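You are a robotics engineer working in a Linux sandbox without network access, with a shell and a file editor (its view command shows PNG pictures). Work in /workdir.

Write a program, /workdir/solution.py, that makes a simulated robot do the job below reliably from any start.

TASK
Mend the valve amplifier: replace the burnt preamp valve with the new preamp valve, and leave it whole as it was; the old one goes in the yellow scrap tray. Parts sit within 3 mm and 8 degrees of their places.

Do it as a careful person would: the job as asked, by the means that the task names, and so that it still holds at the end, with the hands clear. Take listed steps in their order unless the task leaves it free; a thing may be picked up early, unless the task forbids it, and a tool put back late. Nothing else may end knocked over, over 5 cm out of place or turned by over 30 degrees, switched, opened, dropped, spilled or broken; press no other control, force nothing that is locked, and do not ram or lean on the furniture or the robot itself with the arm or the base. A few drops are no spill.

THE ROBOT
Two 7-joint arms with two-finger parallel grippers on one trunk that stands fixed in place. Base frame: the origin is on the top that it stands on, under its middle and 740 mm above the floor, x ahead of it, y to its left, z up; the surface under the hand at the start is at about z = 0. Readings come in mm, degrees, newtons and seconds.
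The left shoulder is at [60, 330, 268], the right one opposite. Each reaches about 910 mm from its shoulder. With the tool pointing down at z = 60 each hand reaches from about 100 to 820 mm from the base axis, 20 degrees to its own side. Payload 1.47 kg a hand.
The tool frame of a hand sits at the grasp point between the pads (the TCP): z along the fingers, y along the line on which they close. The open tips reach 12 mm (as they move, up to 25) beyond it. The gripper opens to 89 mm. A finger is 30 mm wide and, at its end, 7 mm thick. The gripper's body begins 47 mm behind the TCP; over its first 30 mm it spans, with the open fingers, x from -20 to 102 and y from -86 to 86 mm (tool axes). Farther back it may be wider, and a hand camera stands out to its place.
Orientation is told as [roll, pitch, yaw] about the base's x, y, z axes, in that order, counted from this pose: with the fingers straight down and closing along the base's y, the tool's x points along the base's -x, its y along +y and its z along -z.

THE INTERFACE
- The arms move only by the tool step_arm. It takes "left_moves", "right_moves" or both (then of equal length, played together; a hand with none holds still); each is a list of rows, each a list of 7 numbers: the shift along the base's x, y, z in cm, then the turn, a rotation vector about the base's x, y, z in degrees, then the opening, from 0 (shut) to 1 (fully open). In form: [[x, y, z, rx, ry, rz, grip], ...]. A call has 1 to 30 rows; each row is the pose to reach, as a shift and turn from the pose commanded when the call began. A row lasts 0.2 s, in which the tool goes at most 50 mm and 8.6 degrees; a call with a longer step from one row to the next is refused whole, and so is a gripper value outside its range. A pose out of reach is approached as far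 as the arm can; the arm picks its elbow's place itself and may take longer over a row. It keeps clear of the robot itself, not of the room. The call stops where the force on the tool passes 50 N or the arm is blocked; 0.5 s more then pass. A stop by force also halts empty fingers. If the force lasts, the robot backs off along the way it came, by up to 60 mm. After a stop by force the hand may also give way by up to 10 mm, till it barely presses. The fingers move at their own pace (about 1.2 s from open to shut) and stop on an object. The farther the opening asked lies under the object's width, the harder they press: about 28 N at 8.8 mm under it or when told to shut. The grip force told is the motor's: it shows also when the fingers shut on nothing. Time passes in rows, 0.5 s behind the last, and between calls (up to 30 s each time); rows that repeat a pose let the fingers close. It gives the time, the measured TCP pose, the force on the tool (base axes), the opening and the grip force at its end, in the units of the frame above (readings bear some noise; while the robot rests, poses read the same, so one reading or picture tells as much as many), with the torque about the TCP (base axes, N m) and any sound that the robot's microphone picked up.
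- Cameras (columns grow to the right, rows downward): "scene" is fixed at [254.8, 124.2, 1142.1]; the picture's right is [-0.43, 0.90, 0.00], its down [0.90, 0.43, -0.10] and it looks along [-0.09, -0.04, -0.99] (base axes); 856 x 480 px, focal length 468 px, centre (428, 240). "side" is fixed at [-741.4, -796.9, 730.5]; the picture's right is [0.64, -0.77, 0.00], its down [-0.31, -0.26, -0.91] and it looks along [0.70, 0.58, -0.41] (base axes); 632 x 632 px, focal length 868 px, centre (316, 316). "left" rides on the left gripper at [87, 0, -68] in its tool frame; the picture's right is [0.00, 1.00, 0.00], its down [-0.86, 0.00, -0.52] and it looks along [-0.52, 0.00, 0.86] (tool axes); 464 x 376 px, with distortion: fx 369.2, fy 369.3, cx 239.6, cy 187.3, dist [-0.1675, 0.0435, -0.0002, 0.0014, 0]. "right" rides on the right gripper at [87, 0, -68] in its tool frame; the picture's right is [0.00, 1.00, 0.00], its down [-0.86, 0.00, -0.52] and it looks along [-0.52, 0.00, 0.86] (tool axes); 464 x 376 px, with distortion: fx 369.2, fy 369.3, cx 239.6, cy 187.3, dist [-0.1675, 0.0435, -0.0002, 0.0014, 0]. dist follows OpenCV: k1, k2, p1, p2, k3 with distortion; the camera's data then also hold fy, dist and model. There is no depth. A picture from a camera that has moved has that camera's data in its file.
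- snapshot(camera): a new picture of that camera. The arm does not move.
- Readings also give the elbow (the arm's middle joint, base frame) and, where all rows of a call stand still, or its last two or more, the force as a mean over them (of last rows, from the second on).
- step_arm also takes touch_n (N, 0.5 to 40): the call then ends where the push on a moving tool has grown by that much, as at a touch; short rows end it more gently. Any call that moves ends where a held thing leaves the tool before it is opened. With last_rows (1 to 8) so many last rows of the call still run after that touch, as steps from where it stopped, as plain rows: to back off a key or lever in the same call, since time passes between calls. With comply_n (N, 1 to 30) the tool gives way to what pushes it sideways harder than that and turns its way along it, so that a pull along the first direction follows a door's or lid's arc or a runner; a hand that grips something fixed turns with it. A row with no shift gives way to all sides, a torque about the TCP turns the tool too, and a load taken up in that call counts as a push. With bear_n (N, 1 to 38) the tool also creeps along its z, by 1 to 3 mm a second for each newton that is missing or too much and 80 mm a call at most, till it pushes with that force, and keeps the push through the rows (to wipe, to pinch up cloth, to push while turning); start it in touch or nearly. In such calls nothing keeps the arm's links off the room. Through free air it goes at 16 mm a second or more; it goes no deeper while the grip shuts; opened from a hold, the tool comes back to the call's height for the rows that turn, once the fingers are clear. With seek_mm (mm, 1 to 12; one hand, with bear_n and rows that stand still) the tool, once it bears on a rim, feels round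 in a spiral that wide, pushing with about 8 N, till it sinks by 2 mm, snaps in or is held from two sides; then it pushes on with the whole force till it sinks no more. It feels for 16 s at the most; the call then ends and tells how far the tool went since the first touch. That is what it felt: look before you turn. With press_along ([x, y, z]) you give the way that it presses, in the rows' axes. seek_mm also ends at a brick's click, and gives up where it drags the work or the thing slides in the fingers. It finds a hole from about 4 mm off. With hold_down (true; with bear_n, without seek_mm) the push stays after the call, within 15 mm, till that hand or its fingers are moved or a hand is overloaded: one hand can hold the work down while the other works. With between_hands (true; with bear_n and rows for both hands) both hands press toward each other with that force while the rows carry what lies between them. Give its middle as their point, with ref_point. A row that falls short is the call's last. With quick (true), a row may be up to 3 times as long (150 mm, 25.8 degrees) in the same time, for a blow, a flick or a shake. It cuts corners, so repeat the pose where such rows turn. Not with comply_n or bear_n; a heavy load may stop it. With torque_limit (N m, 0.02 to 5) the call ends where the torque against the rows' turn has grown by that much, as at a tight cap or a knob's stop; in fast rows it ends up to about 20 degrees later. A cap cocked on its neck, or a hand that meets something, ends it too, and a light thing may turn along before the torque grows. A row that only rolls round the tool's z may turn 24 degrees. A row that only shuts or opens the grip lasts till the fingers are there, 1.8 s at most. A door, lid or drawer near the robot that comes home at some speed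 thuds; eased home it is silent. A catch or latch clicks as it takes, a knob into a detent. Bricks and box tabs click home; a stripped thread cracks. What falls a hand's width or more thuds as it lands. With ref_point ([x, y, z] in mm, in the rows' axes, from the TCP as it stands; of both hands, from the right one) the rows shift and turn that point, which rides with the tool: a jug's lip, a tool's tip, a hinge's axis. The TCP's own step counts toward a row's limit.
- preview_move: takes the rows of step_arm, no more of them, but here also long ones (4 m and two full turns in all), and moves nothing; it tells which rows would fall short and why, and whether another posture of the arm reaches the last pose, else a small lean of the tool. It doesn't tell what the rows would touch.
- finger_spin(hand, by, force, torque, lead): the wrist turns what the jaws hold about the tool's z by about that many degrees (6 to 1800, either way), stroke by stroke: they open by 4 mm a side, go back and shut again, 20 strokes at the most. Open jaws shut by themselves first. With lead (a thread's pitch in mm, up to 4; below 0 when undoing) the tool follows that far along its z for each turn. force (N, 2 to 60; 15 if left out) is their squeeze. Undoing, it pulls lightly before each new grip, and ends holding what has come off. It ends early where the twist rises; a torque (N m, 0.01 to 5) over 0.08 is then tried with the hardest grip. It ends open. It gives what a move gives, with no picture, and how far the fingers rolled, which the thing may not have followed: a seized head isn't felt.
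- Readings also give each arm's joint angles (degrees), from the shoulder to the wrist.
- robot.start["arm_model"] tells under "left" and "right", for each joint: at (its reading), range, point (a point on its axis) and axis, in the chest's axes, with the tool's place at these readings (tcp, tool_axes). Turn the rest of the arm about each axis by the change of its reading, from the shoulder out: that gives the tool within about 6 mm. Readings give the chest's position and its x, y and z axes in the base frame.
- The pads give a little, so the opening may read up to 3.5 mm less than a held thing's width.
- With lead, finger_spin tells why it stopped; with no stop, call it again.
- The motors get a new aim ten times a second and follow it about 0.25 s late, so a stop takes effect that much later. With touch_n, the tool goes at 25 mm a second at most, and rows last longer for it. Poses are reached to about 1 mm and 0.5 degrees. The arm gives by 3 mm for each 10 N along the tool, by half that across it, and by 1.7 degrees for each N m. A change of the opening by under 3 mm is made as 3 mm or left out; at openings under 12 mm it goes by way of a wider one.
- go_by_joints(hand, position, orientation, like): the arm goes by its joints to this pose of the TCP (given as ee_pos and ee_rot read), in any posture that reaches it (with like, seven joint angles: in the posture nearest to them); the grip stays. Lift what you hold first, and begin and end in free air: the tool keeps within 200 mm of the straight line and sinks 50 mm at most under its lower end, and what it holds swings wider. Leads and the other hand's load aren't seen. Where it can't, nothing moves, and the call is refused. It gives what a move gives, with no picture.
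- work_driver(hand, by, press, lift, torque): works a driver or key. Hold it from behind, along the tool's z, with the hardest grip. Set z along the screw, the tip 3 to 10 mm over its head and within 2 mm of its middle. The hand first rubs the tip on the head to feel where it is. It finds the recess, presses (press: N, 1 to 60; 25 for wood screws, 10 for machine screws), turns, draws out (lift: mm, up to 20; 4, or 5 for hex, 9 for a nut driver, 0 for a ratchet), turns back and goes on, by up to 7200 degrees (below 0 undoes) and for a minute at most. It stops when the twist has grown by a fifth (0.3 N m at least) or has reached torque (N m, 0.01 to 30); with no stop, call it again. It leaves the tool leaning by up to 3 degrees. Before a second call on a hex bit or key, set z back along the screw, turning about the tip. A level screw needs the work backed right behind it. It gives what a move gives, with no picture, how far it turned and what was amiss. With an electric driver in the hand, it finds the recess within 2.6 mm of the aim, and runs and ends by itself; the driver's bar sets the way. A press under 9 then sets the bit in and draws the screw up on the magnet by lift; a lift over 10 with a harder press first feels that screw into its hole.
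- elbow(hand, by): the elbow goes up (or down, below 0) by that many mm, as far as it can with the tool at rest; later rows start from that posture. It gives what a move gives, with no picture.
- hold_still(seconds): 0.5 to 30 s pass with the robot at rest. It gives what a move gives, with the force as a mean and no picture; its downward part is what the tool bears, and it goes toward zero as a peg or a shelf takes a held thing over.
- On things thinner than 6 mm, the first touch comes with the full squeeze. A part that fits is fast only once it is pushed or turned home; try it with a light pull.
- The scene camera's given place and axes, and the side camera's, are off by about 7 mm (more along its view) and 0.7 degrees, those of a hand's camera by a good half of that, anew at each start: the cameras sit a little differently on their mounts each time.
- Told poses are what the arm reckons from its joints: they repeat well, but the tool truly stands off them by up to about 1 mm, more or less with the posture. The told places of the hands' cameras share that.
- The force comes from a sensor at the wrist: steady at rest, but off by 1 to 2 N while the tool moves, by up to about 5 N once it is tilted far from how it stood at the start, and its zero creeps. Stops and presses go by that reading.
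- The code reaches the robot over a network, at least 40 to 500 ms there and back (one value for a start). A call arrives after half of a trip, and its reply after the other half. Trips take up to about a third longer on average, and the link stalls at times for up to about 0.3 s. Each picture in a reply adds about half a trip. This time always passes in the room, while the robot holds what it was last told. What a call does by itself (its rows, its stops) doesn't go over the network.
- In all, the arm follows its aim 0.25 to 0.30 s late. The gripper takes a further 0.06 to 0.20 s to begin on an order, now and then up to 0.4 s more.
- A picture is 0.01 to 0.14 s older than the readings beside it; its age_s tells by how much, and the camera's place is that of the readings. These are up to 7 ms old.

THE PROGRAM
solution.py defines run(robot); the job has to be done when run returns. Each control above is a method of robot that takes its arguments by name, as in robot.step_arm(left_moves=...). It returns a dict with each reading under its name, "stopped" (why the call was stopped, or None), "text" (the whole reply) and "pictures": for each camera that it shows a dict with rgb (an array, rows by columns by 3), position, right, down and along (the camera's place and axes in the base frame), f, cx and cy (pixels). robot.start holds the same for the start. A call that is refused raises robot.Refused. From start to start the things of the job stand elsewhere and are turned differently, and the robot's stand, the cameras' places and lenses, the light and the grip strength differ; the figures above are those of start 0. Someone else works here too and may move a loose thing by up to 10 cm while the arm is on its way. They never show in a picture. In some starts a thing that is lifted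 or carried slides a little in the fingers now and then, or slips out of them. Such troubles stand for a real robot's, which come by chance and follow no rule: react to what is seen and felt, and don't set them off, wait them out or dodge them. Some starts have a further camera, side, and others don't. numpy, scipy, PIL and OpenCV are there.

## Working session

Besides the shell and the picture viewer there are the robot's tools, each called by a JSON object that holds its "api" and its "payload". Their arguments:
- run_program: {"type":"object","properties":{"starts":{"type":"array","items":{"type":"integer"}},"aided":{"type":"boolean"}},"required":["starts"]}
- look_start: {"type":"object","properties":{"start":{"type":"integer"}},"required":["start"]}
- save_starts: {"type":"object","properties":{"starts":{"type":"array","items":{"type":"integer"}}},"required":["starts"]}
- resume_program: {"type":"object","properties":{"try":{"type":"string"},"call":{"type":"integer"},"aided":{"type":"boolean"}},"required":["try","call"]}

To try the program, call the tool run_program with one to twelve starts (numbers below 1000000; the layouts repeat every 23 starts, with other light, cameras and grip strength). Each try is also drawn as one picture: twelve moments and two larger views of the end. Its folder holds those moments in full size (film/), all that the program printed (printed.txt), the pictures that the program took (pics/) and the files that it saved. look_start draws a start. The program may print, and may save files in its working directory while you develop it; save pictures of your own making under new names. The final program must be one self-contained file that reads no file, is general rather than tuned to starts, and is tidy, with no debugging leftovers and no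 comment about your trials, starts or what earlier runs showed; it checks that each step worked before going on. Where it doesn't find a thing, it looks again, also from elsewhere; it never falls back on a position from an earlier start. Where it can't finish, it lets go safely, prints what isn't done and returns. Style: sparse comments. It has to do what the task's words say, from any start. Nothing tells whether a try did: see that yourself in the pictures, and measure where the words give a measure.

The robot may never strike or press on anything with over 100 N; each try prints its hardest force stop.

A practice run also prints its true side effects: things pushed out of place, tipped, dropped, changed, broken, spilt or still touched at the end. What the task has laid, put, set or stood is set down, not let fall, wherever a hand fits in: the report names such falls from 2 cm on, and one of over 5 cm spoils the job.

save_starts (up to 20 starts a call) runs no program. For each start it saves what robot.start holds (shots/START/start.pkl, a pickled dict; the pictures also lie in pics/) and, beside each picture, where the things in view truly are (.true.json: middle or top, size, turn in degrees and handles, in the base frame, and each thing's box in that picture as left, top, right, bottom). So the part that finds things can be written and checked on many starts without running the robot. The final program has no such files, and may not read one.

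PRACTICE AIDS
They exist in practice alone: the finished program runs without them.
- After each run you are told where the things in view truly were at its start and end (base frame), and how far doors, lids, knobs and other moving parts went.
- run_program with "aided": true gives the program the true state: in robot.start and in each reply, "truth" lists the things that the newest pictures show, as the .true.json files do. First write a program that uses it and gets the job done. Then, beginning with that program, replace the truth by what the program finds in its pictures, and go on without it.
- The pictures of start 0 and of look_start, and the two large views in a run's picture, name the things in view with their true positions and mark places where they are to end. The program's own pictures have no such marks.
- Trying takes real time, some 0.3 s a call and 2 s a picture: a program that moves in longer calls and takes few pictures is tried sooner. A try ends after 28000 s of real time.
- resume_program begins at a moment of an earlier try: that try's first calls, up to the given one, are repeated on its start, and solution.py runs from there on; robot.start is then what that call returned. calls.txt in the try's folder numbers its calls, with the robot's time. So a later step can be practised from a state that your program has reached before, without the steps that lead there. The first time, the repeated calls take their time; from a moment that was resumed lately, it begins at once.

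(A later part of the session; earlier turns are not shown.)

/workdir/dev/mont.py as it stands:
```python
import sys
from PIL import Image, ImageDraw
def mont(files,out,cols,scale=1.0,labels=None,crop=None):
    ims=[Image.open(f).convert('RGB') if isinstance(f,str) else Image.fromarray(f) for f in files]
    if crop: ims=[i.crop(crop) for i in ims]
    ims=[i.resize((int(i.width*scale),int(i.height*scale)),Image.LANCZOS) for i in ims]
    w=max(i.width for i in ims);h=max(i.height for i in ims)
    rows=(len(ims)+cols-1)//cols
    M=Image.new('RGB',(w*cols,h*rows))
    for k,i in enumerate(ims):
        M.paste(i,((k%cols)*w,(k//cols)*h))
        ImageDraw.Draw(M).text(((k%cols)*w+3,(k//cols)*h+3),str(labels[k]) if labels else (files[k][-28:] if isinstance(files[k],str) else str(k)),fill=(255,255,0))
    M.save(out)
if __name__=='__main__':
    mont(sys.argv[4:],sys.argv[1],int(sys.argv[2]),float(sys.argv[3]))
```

View /tmp/a.png

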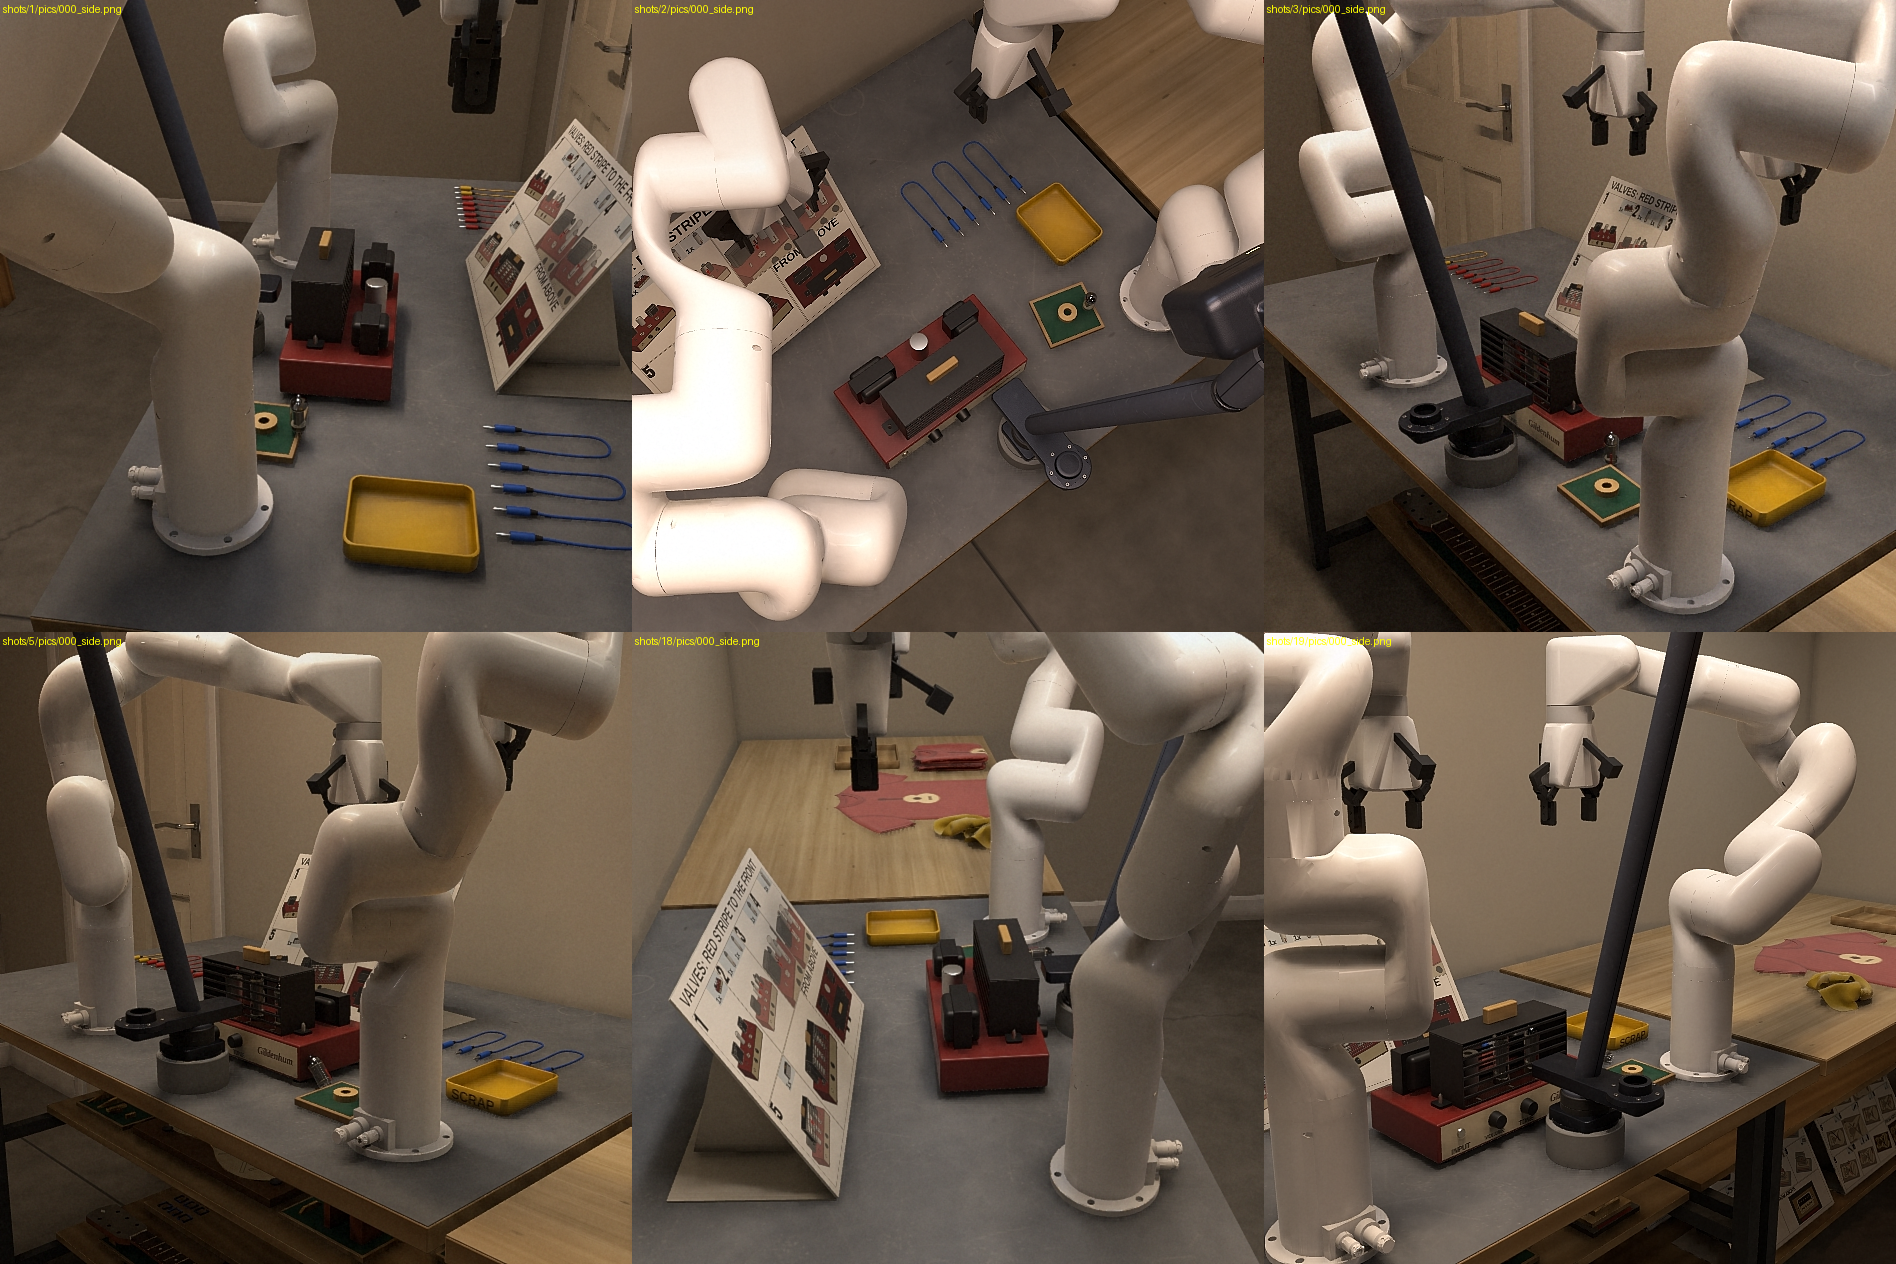

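```bash
cd /workdir; cat > dev/base.py <<'E'
import numpy as np, cv2, pickle
from scipy.spatial.transform import Rotation as Rot
from PIL import Image
R0=np.diag([-1.,1,-1])
def rpy(r=0,p=0,y=0): return Rot.from_euler('xyz',[r,p,y],degrees=True)
class Bot:
    def __init__(s,robot):
        s.r=robot; s.last=robot.start
        s.cmd={h:(np.array(robot.start[h+'_ee_pos'],float),rpy(*robot.start[h+'_ee_rot'])) for h in('left','right')}
        s.g={h:robot.start[h+'_grip_width']/88.9 for h in('left','right')}
        s.n=0
    def show(s,h,o,tag=''):
        print(tag,'t',o['time'],o[h+'_ee_pos'],o[h+'_ee_rot'],'F',o[h+'_contact_force'],'M',o[h+'_moment'],'w',o[h+'_grip_width'],o[h+'_finger_force'],'J',o[h+'_joint angles'],'stop',o['stopped'],list(o.get('pictures',{})))
        extra=[l for l in o['text'].split('\n') if not l.startswith(('left_','right_','time','chest'))]
        if extra: print('    ',extra)
    def sync(s,h):
        s.cmd[h]=(np.array(s.last[h+'_ee_pos'],float),rpy(*s.last[h+'_ee_rot']))
    def go(s,h,p=None,R=None,g=None,step=35,astep=7,hold=0,**kw):
        p0,Q0=s.cmd[h]
        p=p0 if p is None else np.array(p,float)
        R=Q0 if R is None else (R if isinstance(R,Rot) else rpy(*R))
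        g=s.g[h] if g is None else g
        g=min(max(g,0),1)
        rv=(R*Q0.inv()).as_rotvec(degrees=True)
        n=max(1,int(np.ceil(max(np.linalg.norm(p-p0)/step,np.linalg.norm(rv)/astep))))
        k=0
        while k<n:
            m=min(30-hold,n-k)
            rows=[[*((p-p0)*(i+1)/n/10),*(rv*(i+1)/n),g] for i in range(m)]
            if k+m==n: rows+= [rows[-1]]*hold
            o=s.r.step_arm(**{h+'_moves':[[float(x) for x in r] for r in rows]},**kw)
            s.last=o;k+=m
            if o['stopped']: break
        s.cmd[h]=(p,R);s.g[h]=g
        if o['stopped'] or any(k in kw for k in('bear_n','comply_n')): s.sync(h)
        s.show(h,o,f'go {np.round(p,1)}')
        return o
    def snap(s,c,name=None):
        o=s.r.snapshot(camera=c)
        p=o['pictures'][c]
        name=name or f's{s.n:02d}';s.n+=1
        Image.fromarray(p['rgb']).save(f'{name}_{c}.png')
        pickle.dump({'pic':p,'o':{k:v for k,v in o.items() if k!='pictures'}},open(f'{name}_{c}.pkl','wb'))
        return p
E
cat > dev/e1.py <<'E'
def run(robot):
    b=Bot(robot)
    print([m for m in dir(robot) if not m.startswith('_')])
    b.go('left',[330,150,380],(0,-20,0)); b.snap('left')
    b.go('left',[370,270,320],(0,-23,-19)); b.snap('left')
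    b.go('left',[390,170,300],(0,-23,-19)); b.snap('left')
    b.go('left',[370,70,300],(0,-23,-19)); b.snap('left')
    b.go('left',[330,270,200],(0,-23,-19)); b.snap('left')
    b.go('left',[330,170,200],(0,-23,-19)); b.snap('left')
    b.go('left',[250,120,300],(0,0,-45)); b.snap('left')
    b.go('left',[135,100,250],(0,0,-90)); b.snap('left')
    b.go('left',[135,110,210],(0,0,-90)); b.snap('left')
    b.go('left',[250,200,350],(0,0,-90))
    b.go('right',[200,-200,300],(0,0,90)); b.snap('right')
    b.go('right',[200,-200,300],(0,0,150)); b.snap('right')
    b.go('right',[120,-200,150],(0,0,180)); b.snap('right')
    b.snap('scene'); b.snap('side')
E
cat dev/base.py dev/e1.py > solution.py
```

```text
(no output)
```

{"api": "run_program", "payload": {"starts": [0], "aided": true}}

```text
start 0: the program ran to its end; ended at 27 s after 27 calls; force stops 0; side effects: none; picture: runs/003_start0/film.png
truly, at the start (base frame, mm): new preamp valve middle [107.0, -235.0, 39.0], turned -140.0 degrees; power valve middle [135.0, 20.0, 100.0], turned -90.0 degrees; rectifier valve middle [135.0, -36.0, 96.0], turned -90.0 degrees; valve shield middle [135.0, 76.0, 89.0], turned -90.0 degrees; valve cage middle [135.0, 20.0, 115.0], turned -90.0 degrees; yellow scrap tray top [265.0, -332.0, 4.0], turned 90.0 degrees; amplifier leaflet middle [458.0, 176.0, 133.0], turned -109.0 degrees; valve amplifier middle [158.0, 20.0, 59.0], turned -90.0 degrees; blue mini plug middle [374.0, -152.0, 5.0], turned 90.0 degrees; blue harness lead middle [449.0, -170.0, 2.0]; blue mini plug middle [374.0, -188.0, 5.0], turned 90.0 degrees; blue mini plug middle [374.0, -222.0, 5.0], turned 90.0 degrees; blue harness lead middle [449.0, -240.0, 2.0]; blue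 mini plug middle [374.0, -258.0, 5.0], turned 90.0 degrees
truly, at the end (base frame, mm): new preamp valve middle [107.0, -235.0, 39.0], turned -140.0 degrees; power valve middle [135.0, 20.0, 100.0], turned -90.0 degrees; rectifier valve middle [135.0, -36.0, 96.0], turned -90.0 degrees; valve shield middle [135.0, 76.0, 89.0], turned -90.0 degrees; valve cage middle [135.0, 20.0, 115.0], turned -90.0 degrees; yellow scrap tray top [265.0, -332.0, 4.0], turned 90.0 degrees; spare valve board middle [111.0, -202.0, 11.0], turned -77.0 degrees; yellow scrap tray middle [265.0, -332.0, 13.0], turned -90.0 degrees; amplifier leaflet middle [458.0, 176.0, 133.0], turned -109.0 degrees; valve amplifier middle [158.0, 20.0, 59.0], turned -90.0 degrees; blue mini plug middle [374.0, -188.0, 5.0], turned 90.0 degrees; blue mini plug middle [374.0, -222.0, 5.0], turned 90.0 degrees; blue mini plug middle [374.0, -152.0, 5.0], turned 90.0 degrees; blue mini plug middle [374.0, -258.0, 5.0], turned 90.0 degrees; blue mini plug middle [374.0, -292.0, 5.0], turned 90.0 degrees; blue mini plug middle [374.0, -328.0, 5.0], turned 90.0 degrees
 -69.1, -29.8, 172.1, -35.6, 53.8, -162.0] stop None []
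     ["left joints allow a turn about the tool's z of: [40.0, -360.0]"]
go [330. 170. 200.] t 11.5 [329.9, 169.9, 199.5] [0.1, -23.0, -19.0] F [0.2, 0.2, 0.0] M [-0.03, 0.03, -0.02] w 88.9 0.1 J [50.3, -50.4, -18.1, 167.1, -30.8, 43.1, -143.9] stop None []
     ["left joints allow a turn about the tool's z of: [60.0, -360.0]"]
go [250. 120. 300.] t 13.3 [250.0, 120.2, 299.3] [0.1, -0.3, -45.2] F [-0.1, 0.1, -0.6] M [-0.01, -0.02, 0.0] w 88.9 0.0 J [71.4, -41.5, -16.9, 138.8, -11.4, 81.3, -164.9] stop None []
     ["left joints allow a turn about the tool's z of: [80.0, -360.0]"]
go [135. 100. 250.] t 15.7 [134.7, 100.1, 249.9] [0.1, -0.1, -89.7] F [0.1, 0.0, 0.2] M [0.0, 0.01, 0.0] w 88.9 0.0 J [112.3, -57.1, -28.7, 150.8, -24.1, 83.3, -171.0] stop None []
     ["left joints allow a turn about the tool's z of: [50.0, -360.0]"]
go [135. 110. 210.] t 16.9 [135.1, 110.4, 209.9] [0.0, 0.0, -90.2] F [0.1, -0.2, 0.0] M [0.04, 0.0, 0.01] w 88.9 0.1 J [116.8, -63.1, -35.6, 157.4, -31.6, 82.0, -166.5] stop None []
     ["left joints allow a turn about the tool's z of: [50.0, -360.0]"]
go [250. 200. 350.] t 19.0 [249.3, 199.8, 349.6] [-0.1, -0.3, -90.2] F [0.2, -0.5, 0.1] M [0.08, 0.01, 0.0] w 88.9 0.0 J [138.6, -86.8, -29.8, 128.4, -40.4, 129.8, -162.2] stop None []
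     ["left joints allow a turn about the tool's z of: [40.0, -360.0]"]
go [ 200. -200.  300.] t 22.2 [199.3, -199.9, 299.4] [-0.1, -0.2, 90.0] F [-0.3, 0.0, 0.2] M [0.0, -0.06, 0.0] w 88.9 0.1 J [123.2, -85.1, -30.5, 143.7, -34.5, 115.9, -166.5] stop None []
     ["right joints allow a turn about the tool's z of: [360.0, -50.0]"]
go [ 200. -200.  300.] t 24.8 [198.8, -201.0, 300.1] [0.0, 0.1, 146.4] F [-0.1, 0.2, 0.1] M [-0.03, -0.02, 0.0] w 88.9 0.1 J [175.4, -108.6, -18.3, 136.5, -34.6, 148.4, -175.4] stop None []
     ['right hand out of reach, approached as far as the arm can: row 9 (row 9: joint 1, 7 at its end (1 is at the shoulder); short by 2.0 mm and 4.0 degrees)', "right joints allow a turn about the tool's z of: [360.0, 0.0]"]
go [ 120. -200.  150.] t 25.8 [196.2, -202.5, 295.8] [0.0, 0.2, 146.9] F [-0.2, -0.2, 0.4] M [0.03, -0.04, 0.0] w 88.9 0.0 J [175.3, -109.2, -18.5, 137.5, -34.3, 148.1, -175.4] stop None []
     ['right hand out of reach, approached as far as the arm can: row 1 (row 1: joint 1, 7 at its end (1 is at the shoulder); short by 29.0 mm and 5.0 degrees)', "right joints allow a turn about the tool's z of: [360.0, 0.0]"]
```

```bash
cd /workdir; ls runs/003_start0 runs/003_start0/pics | head -80; head -c 2500 runs/003_start0/printed.txt; cat runs/003_start0/calls.txt | head; python3 dev/mont.py /tmp/a.png 3 1.4 runs/003_start0/s0[0-5]_left.png; python3 dev/mont.py /tmp/b.png 3 1.4 runs/003_start0/s0[6-8]_left.png runs/003_start0/s*_right.png
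```

```text
runs/003_start0:
calls.txt
film
film.png
pics
printed.txt
s00_left.pkl
s00_left.png
s01_left.pkl
s01_left.png
s02_left.pkl
s02_left.png
s03_left.pkl
s03_left.png
s04_left.pkl
s04_left.png
s05_left.pkl
s05_left.png
s06_left.pkl
s06_left.png
s07_left.pkl
s07_left.png
s08_left.pkl
s08_left.png
s09_right.pkl
s09_right.png
s10_right.pkl
s10_right.png
s11_right.pkl
s11_right.png
s12_scene.pkl
s12_scene.png
s13_side.pkl
s13_side.png
solution.py

runs/003_start0/pics:
000_left.json
000_left.png
000_right.json
000_right.png
000_scene.json
000_scene.png
000_side.json
000_side.png
002_left.json
002_left.png
004_left.json
004_left.png
007_left.json
007_left.png
009_left.json
009_left.png
011_left.json
011_left.png
014_left.json
014_left.png
016_left.json
016_left.png
018_left.json
018_left.png
021_left.json
021_left.png
025_right.json
025_right.png
027_right.json
027_right.png
029_right.json
029_right.png
030_scene.json
030_scene.png
031_side.json
031_side.png
['Refused', 'start']
go [330. 150. 380.] t 1.6 [329.7, 150.4, 379.1] [-0.3, -20.2, -0.2] F [-0.1, 0.0, -0.1] M [0.0, -0.02, 0.01] w 88.9 0.1 J [23.2, -44.3, 12.3, 133.9, -2.1, 72.6, -146.5] stop None []
     ["left joints allow a turn about the tool's z of: [100.0, -270.0]"]
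go [370. 270. 320.] t 3.4 [370.0, 270.1, 319.2] [-0.2, -23.1, -19.0] F [-0.1, 0.5, -0.1] M [-0.06, -0.02, -0.03] w 88.9 0.0 J [35.3, -55.9, -18.8, 149.8, -18.3, 61.9, -172.4] stop None []
     ["left joints allow a turn about the tool's z of: [50.0, -360.0]"]
go [390. 170. 300.] t 5.6 [390.3, 171.3, 300.1] [-0.1, -23.1, -18.9] F [0.1, 0.2, 0.1] M [-0.03, 0.02, -0.02] w 88.9 0.1 J [47.8, -42.2, -16.7, 146.9, -20.9, 52.8, -156.3] stop None []
     ["left joints allow a turn about the tool's z of: [50.0, -360.0]"]
go [370.  70. 300.] t 7.0 [369.9, 70.3, 299.8] [0.0, -23.1, -19.0] F [0.0, 0.2, 0.2] M [-0.02, 0.0, -0.01] w 88.9 0.1 J [52.5, -30.7, -7.0, 140.4, -18.0, 50.5, -144.0] stop None []
     ["left joints allow a turn about the tool's z of: [60.0, -360.0]"]
go [330. 270. 200.] t 10.1 [329.9, 269.7, 199.8] [-0.1, -23.1, -19.0] F [0.0, 0.2, 0.2] M [-0.03, 0.0, -0.01] w 88.9 0.1 J [37.9, -69.1, -29.8, 172.1, -35.6, 53.8, -162.0] stop None []
     ["left joints allow a turn about the tool's z of: [40.0, -360.0]"]
go [330. 170. 200.] t 11.5 [329.9, 169.9, 199.5] [0.1, -23.0, -19.0] F [0.2, 0.2, 0.0] M [-0.03, 0.03, -0.02] w 88.9 0.1 J [50.3, -50.4, -18.1, 167.1, -30.8, 43.1, -143.9] stop None []
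     ["left joints allow a turn about the tool's z of: [60.0, -360.0]"]
go [250. 120. 300.] t 13.3 [250.0, 120.2, 299.3] [0.1, -0.3, -45.2] F [-0.1, 0.1, -0.6] M [-0.01, -0.02, 0.0] w 88.9 0.0 J [71.4, -41.5, -16.9, 138.8, -11.4, 81.3, -164.9] stop None []
     ["left joints allow a turn about the tool's z of: [80.0, -360.0]"]
go [135. 100. 250.] t 15.7 [134.7, 100.1, 249.9] [0.1, -0.1, -89.7] F [0.1, 0.0, 0.2] M [0.0, 0.01, 0.0] w 88.9 0.0 J [112.3, -57.1, -28.7, 150.8, -24.1, 83.3, -171.0] stop None []
     ["left joints allow a turn about the tool's z of: [50.0, -360.0]"]
go [135. 110. 210.] t 16.9 [135.1, 110.4, 209.9] [0.0, 0.0, -90.2] F [0.1, -0.2, 0.0] M [0.04, 0.0, 0.01] w 88.9 0.1 J [116.8, -63.1, -35.6, 157.4, -31.6, 82.0, -166.5] stop None []
     ["left joints allow a turn about the tool's z of: [50.0, -360.0]"]
go [250. 200. 350.] t 19.0 [249.3, 199.8, 349.6] [-0.1, -0.3, -90.2] F [0.2, -0.5, 0.1] M [0.08, 0.01, 0.0] w 88.9 0.0 J [138.6, -86.8, -29.8, 128.4, -40.4, 129.8, -162.2] stop1 1.6 s step_arm
2 1.7 s snapshot
3 3.4 s step_arm
4 3.4 s snapshot
5 5.6 s step_arm
6 5.7 s snapshot
7 7.0 s step_arm
8 7.1 s snapshot
9 10.1 s step_arm
10 10.1 s snapshot
```

View /tmp/a.png

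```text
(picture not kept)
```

View /tmp/b.png

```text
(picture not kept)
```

```bash
cd /workdir; ls . dev runs; tail -n 12 runs/003_start0/printed.txt | cut -c1-250; python3 - <<'E'
import pickle
d=pickle.load(open('runs/003_start0/s08_left.pkl','rb'))
print(d['o']); print({k:v for k,v in d['pic'].items() if k!='rgb'})
E
```

```text
.:
dev
pics
runs
shots
solution.py
start0

dev:
base.py
e1.py
mont.py
summ.py

runs:
003_start0
go [135. 100. 250.] t 15.7 [134.7, 100.1, 249.9] [0.1, -0.1, -89.7] F [0.1, 0.0, 0.2] M [0.0, 0.01, 0.0] w 88.9 0.0 J [112.3, -57.1, -28.7, 150.8, -24.1, 83.3, -171.0] stop None []
     ["left joints allow a turn about the tool's z of: [50.0, -360.0]"]
go [135. 110. 210.] t 16.9 [135.1, 110.4, 209.9] [0.0, 0.0, -90.2] F [0.1, -0.2, 0.0] M [0.04, 0.0, 0.01] w 88.9 0.1 J [116.8, -63.1, -35.6, 157.4, -31.6, 82.0, -166.5] stop None []
     ["left joints allow a turn about the tool's z of: [50.0, -360.0]"]
go [250. 200. 350.] t 19.0 [249.3, 199.8, 349.6] [-0.1, -0.3, -90.2] F [0.2, -0.5, 0.1] M [0.08, 0.01, 0.0] w 88.9 0.0 J [138.6, -86.8, -29.8, 128.4, -40.4, 129.8, -162.2] stop None []
     ["left joints allow a turn about the tool's z of: [40.0, -360.0]"]
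go [ 200. -200.  300.] t 22.2 [199.3, -199.9, 299.4] [-0.1, -0.2, 90.0] F [-0.3, 0.0, 0.2] M [0.0, -0.06, 0.0] w 88.9 0.1 J [123.2, -85.1, -30.5, 143.7, -34.5, 115.9, -166.5] stop None []
     ["right joints allow a turn about the tool's z of: [360.0, -50.0]"]
go [ 200. -200.  300.] t 24.8 [198.8, -201.0, 300.1] [0.0, 0.1, 146.4] F [-0.1, 0.2, 0.1] M [-0.03, -0.02, 0.0] w 88.9 0.1 J [175.4, -108.6, -18.3, 136.5, -34.6, 148.4, -175.4] stop None []
     ['right hand out of reach, approached as far as the arm can: row 9 (row 9: joint 1, 7 at its end (1 is at the shoulder); short by 2.0 mm and 4.0 degrees)', "right joints allow a turn about the tool's z of: [360.0, 0.0]"]
go [ 120. -200.  150.] t 25.8 [196.2, -202.5, 295.8] [0.0, 0.2, 146.9] F [-0.2, -0.2, 0.4] M [0.03, -0.04, 0.0] w 88.9 0.0 J [175.3, -109.2, -18.5, 137.5, -34.3, 148.1, -175.4] stop None []
     ['right hand out of reach, approached as far as the arm can: row 1 (row 1: joint 1, 7 at its end (1 is at the shoulder); short by 29.0 mm and 5.0 degrees)', "right joints allow a turn about the tool's z of: [360.0, 0.0]"]
{'stopped': None, 'text': 'taken', 'taken': '', 'truth': [{'name': 'new preamp valve', 'centre': [107.0, -235.0, 39.0], 'size': [21.0, 21.0, 54.0], 'yaw': -140.0, 'tilt': 0, 'foot_top_z': [12.0, 66.0]}, {'name': 'power valve', 'centre': [135.0, 20.0, 100.0], 'size': [21.0, 21.0, 77.0], 'yaw': -90.0, 'tilt': 0, 'foot_top_z': [62.0, 139.0]}, {'name': 'rectifier valve', 'centre': [135.0, -36.0, 96.0], 'size': [21.0, 21.0, 69.0], 'yaw': -90.0, 'tilt': 0, 'foot_top_z': [62.0, 131.0]}, {'name': 'valve shield', 'centre': [135.0, 76.0, 89.0], 'size': [26.0, 26.0, 57.0], 'yaw': -90.0, 'tilt': 0, 'foot_top_z': [60.0, 117.0]}, {'name': 'valve cage', 'centre': [135.0, 20.0, 115.0], 'size': [222.0, 66.0, 110.0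], 'yaw': -90.0, 'tilt': 0, 'foot_top_z': [60.0, 170.0]}, {'name': 'yellow scrap tray', 'top': [265.0, -332.0, 4.0], 'size': [90.0, 120.0], 'yaw': 90.0}, {'name': 'valve amplifier', 'centre': [158.0, 20.0, 59.0], 'size': [280.0, 158.0, 118.0], 'yaw': -90.0, 'tilt': 0, 'foot_top_z': [0.0, 118.0]}, {'name': 'amplifier leaflet', 'centre': [458.0, 176.0, 133.0], 'size': [420.0, 193.0, 265.0], 'yaw': -109.0, 'tilt': 0, 'foot_top_z': [0.0, 265.0]}, {'name': 'spare valve board', 'centre': [111.0, -202.0, 11.0], 'size': [100.0, 90.0, 21.0], 'yaw': -77.0, 'tilt': 0, 'foot_top_z': [0.0, 21.0]}, {'name': 'blue mini plug', 'centre': [374.0, -152.0, 5.0], 'size': [9.0, 9.0, 46.0], 'yaw': 90.0, 'tilt': 90, 'foot_top_z': [0.0, 9.0]}, {'name': 'blue mini plug', 'centre': [374.0, -188.0, 5.0], 'size': [9.0, 9.0, 46.0], 'yaw': 90.0, 'tilt': 90, 'foot_top_z': [0.0, 9.0]}]}
{'position': array([134.6, 196.1, 277.8]), 'right': array([ 1.0e+00, -2.6e-03, -1.0e-04]), 'down': array([-0.0021, -0.8556,  0.5176]), 'along': array([-0.0014, -0.5176, -0.8556]), 'f': 369.2, 'cx': 239.6, 'cy': 187.3, 'fy': 369.3, 'dist': array([-0.1675,  0.0435, -0.0002,  0.0014,  0.    ]), 'model': 'radial', 'age_s': 0.045}
```

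View /workdir/runs/003_start0/film.png

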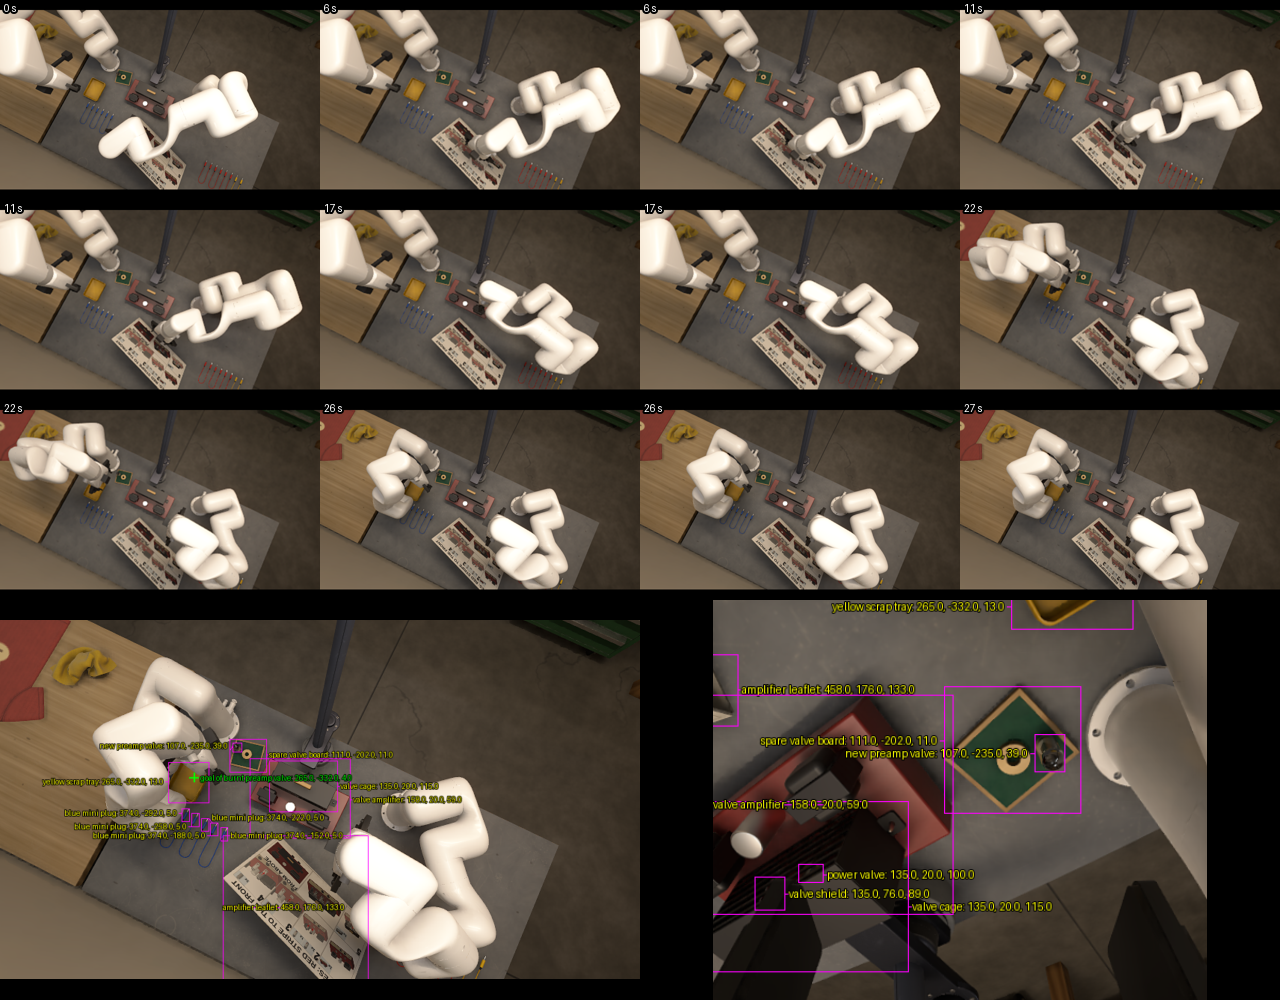

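```bash
cd /workdir; cat > dev/kin.py <<'E'
class Kin:
    def __init__(s,start,h):
        m=start['arm_model'][h]
        s.at=np.array(m['at']); s.lim=np.array(m['range'])
        s.pt=np.array(m['point'])+np.array(start['chest position']); s.ax=np.array(m['axis'])
        s.ax/=np.linalg.norm(s.ax,axis=1)[:,None]
        s.tcp=np.array(m['tcp'])+np.array(start['chest position']); s.R=Rot.from_matrix(np.array(m['tool_axes']).T).as_matrix()
    def fk(s,q):
        M=np.eye(3);t=np.zeros(3);P=[];A=[]
        for i in range(7):
            P.append(M@s.pt[i]+t);A.append(M@s.ax[i])
            Q=cv2.Rodrigues(s.ax[i]*np.radians(q[i]-s.at[i]))[0]
            t=t+M@(s.pt[i]-Q@s.pt[i]);M=M@Q
        return M@s.tcp+t,M@s.R,np.array(P),np.array(A)
    def ik(s,p,R,q0,pref=None,it=80):
        T=R.as_matrix()@R0
        q=np.array(q0,float)
        for k in range(it):
            x,M,P,A=s.fk(q)
            e=np.r_[(p-x)/300,cv2.Rodrigues(T@M.T)[0].ravel()]
            J=np.r_[np.cross(A,x-P).T/300,A.T]
            Ji=J.T@np.linalg.inv(J@J.T+1e-4*np.eye(6))
            g=-np.radians(q)*np.array([0,0,1,0,.3,0,0])*.5
            dq=Ji@e+((np.eye(7)-Ji@J)@g if k<it-10 else 0)
            dq*=min(1,.3/max(1e-9,abs(dq).max()))
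            q=np.clip(q+np.degrees(dq),s.lim[:,0]+1,s.lim[:,1]-1)
        return q,np.linalg.norm(e)
    def posture(s,p,R):
        p=np.array(p,float)
        az=np.degrees(np.arctan2(p[1]-s.pt[0][1],p[0]-s.pt[0][0]))*s.ax[0][2]
        best=None
        for j7 in(-120,0,120):
            q,e=s.ik(p,R,[az,-20,0,130,0,90,j7])
            c=e*1e4+abs(q[6])/10+abs(q[2])+abs(q[4])/3
            if best is None or c<best[0]: best=(c,q,e)
        return best[1],best[2]
def joints(b,h,p,R):
    R=R if isinstance(R,Rot) else rpy(*R)
    q,e=Kin(b.r.start,h).posture(p,R)
    o=b.r.go_by_joints(hand=h,position=[float(x) for x in p],orientation=[float(x) for x in R.as_euler('xyz',degrees=True)],like=[float(x) for x in q])
    b.last=o;b.cmd[h]=(np.array(p,float),R);b.show(h,o,f'joints {p} {np.round(q)} {e:.4f}')
    return o
E
cat dev/base.py dev/kin.py > /tmp/k.py; cat >> /tmp/k.py <<'E'
st=pickle.load(open('shots/0/start.pkl','rb'))
for h in('left','right'):
    k=Kin(st,h)
    x,M,P,A=k.fk(np.zeros(7)); print(h,x.round(1),M.round(3),P.round(1),A.round(3),sep='\n')
k=Kin(st,'left'); print(k.fk([116.8, -63.1, -35.6, 157.4, -31.6, 82.0, -166.5])[:2])
for h,p,y in[('left',[135,20,200],90),('left',[230,330,165],90),('left',[230,330,165],180),('left',[135,76,100],90),('left',[135,126,100],90),('right',[135,76,100],0),('right',[135,76,100],-90),('right',[135,76,100],180),('right',[107,-235,50],-90),('right',[107,-235,50],180),('right',[35,-217,15],-90),('right',[156,-268,40],-90),('right',[265,-332,40],-90)]:
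    q,e=Kin(st,h).posture(p,rpy(0,0,y)); print(h,p,y,q.round(),round(e,4))
E
python3 /tmp/k.py
```

```text
left
[ -41.3  330.  1150.2]
[[-1. -0. -0.]
 [ 0. -1. -0.]
 [-0. -0.  1.]]
[[  59.8  330.   267.9]
 [  59.8  330.   267.9]
 [  59.8  330.   560.9]
 [ 112.3  330.1  560.9]
 [  34.7  329.9  903.4]
 [  34.7  329.9  903.4]
 [ -41.3  330.  1000.4]]
[[ 0.  0. -1.]
 [ 0.  1.  0.]
 [-0. -0. -1.]
 [ 0.  1.  0.]
 [ 0.  0. -1.]
 [ 0.  1.  0.]
 [ 0.  0. -1.]]
right
[ -41.3 -330.  1150.3]
[[-1. -0. -0.]
 [ 0. -1. -0.]
 [-0. -0.  1.]]
[[  59.8 -330.   267.9]
 [  59.8 -330.   267.9]
 [  59.9 -330.   561. ]
 [ 112.3 -330.   560.9]
 [  34.8 -330.1  903.5]
 [  34.8 -330.1  903.5]
 [ -41.3 -330.1 1000.5]]
[[ 0.  0.  1.]
 [ 0.  1.  0.]
 [ 0. -0.  1.]
 [-0.  1.  0.]
 [-0. -0.  1.]
 [-0.  1.  0.]
 [-0. -0.  1.]]
(array([134.81927851, 110.33165095, 209.53870052]), array([[ 4.30790572e-03,  9.99990665e-01, -3.34696559e-04],
       [ 9.99990720e-01, -4.30792037e-03, -4.30473581e-05],
       [-4.44888023e-05, -3.34508009e-04, -9.99999943e-01]]))
left [135, 20, 200] 90 [ 76. -28.   0. 148.  -0.  60. -14.] 0.0
left [230, 330, 165] 90 [  0. -70.   0. 174.  -0.  76. -90.] 0.0
left [230, 330, 165] 180 [  0. -70.   0. 174.  -0.  76.   0.] 0.0
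left [135, 76, 100] 90 [ 74. -29.   0. 167.  -0.  42. -16.] 0.0
left [135, 126, 100] 90 [ 70. -44.   0. 176.  -0.  49. -20.] 0.0
right [135, 76, 100] 0 [  80.    1.   -0.  139.   -0.   40. -100.] 0.0
right [135, 76, 100] -90 [ 80.   1.  -0. 139.  -0.  40. -10.] 0.0
right [135, 76, 100] 180 [ 80.   1.  -0. 139.  -0.  40.  80.] 0.0
right [107, -235, 50] -90 [  64. -115.    0.  180.    0.  111.  -26.] 0.4022
right [107, -235, 50] 180 [  64. -115.    0.  180.    0.  111.   64.] 0.402
right [35, -217, 15] -90 [ 107. -115.    7.  180.    5.  111.   14.] 0.5239
right [156, -268, 40] -90 [  33. -115.    0.  180.    0.  108.  -57.] 0.4552
right [265, -332, 40] -90 [ -1. -32.  -0. 180.  -0.  30. -91.] 0.0659
```

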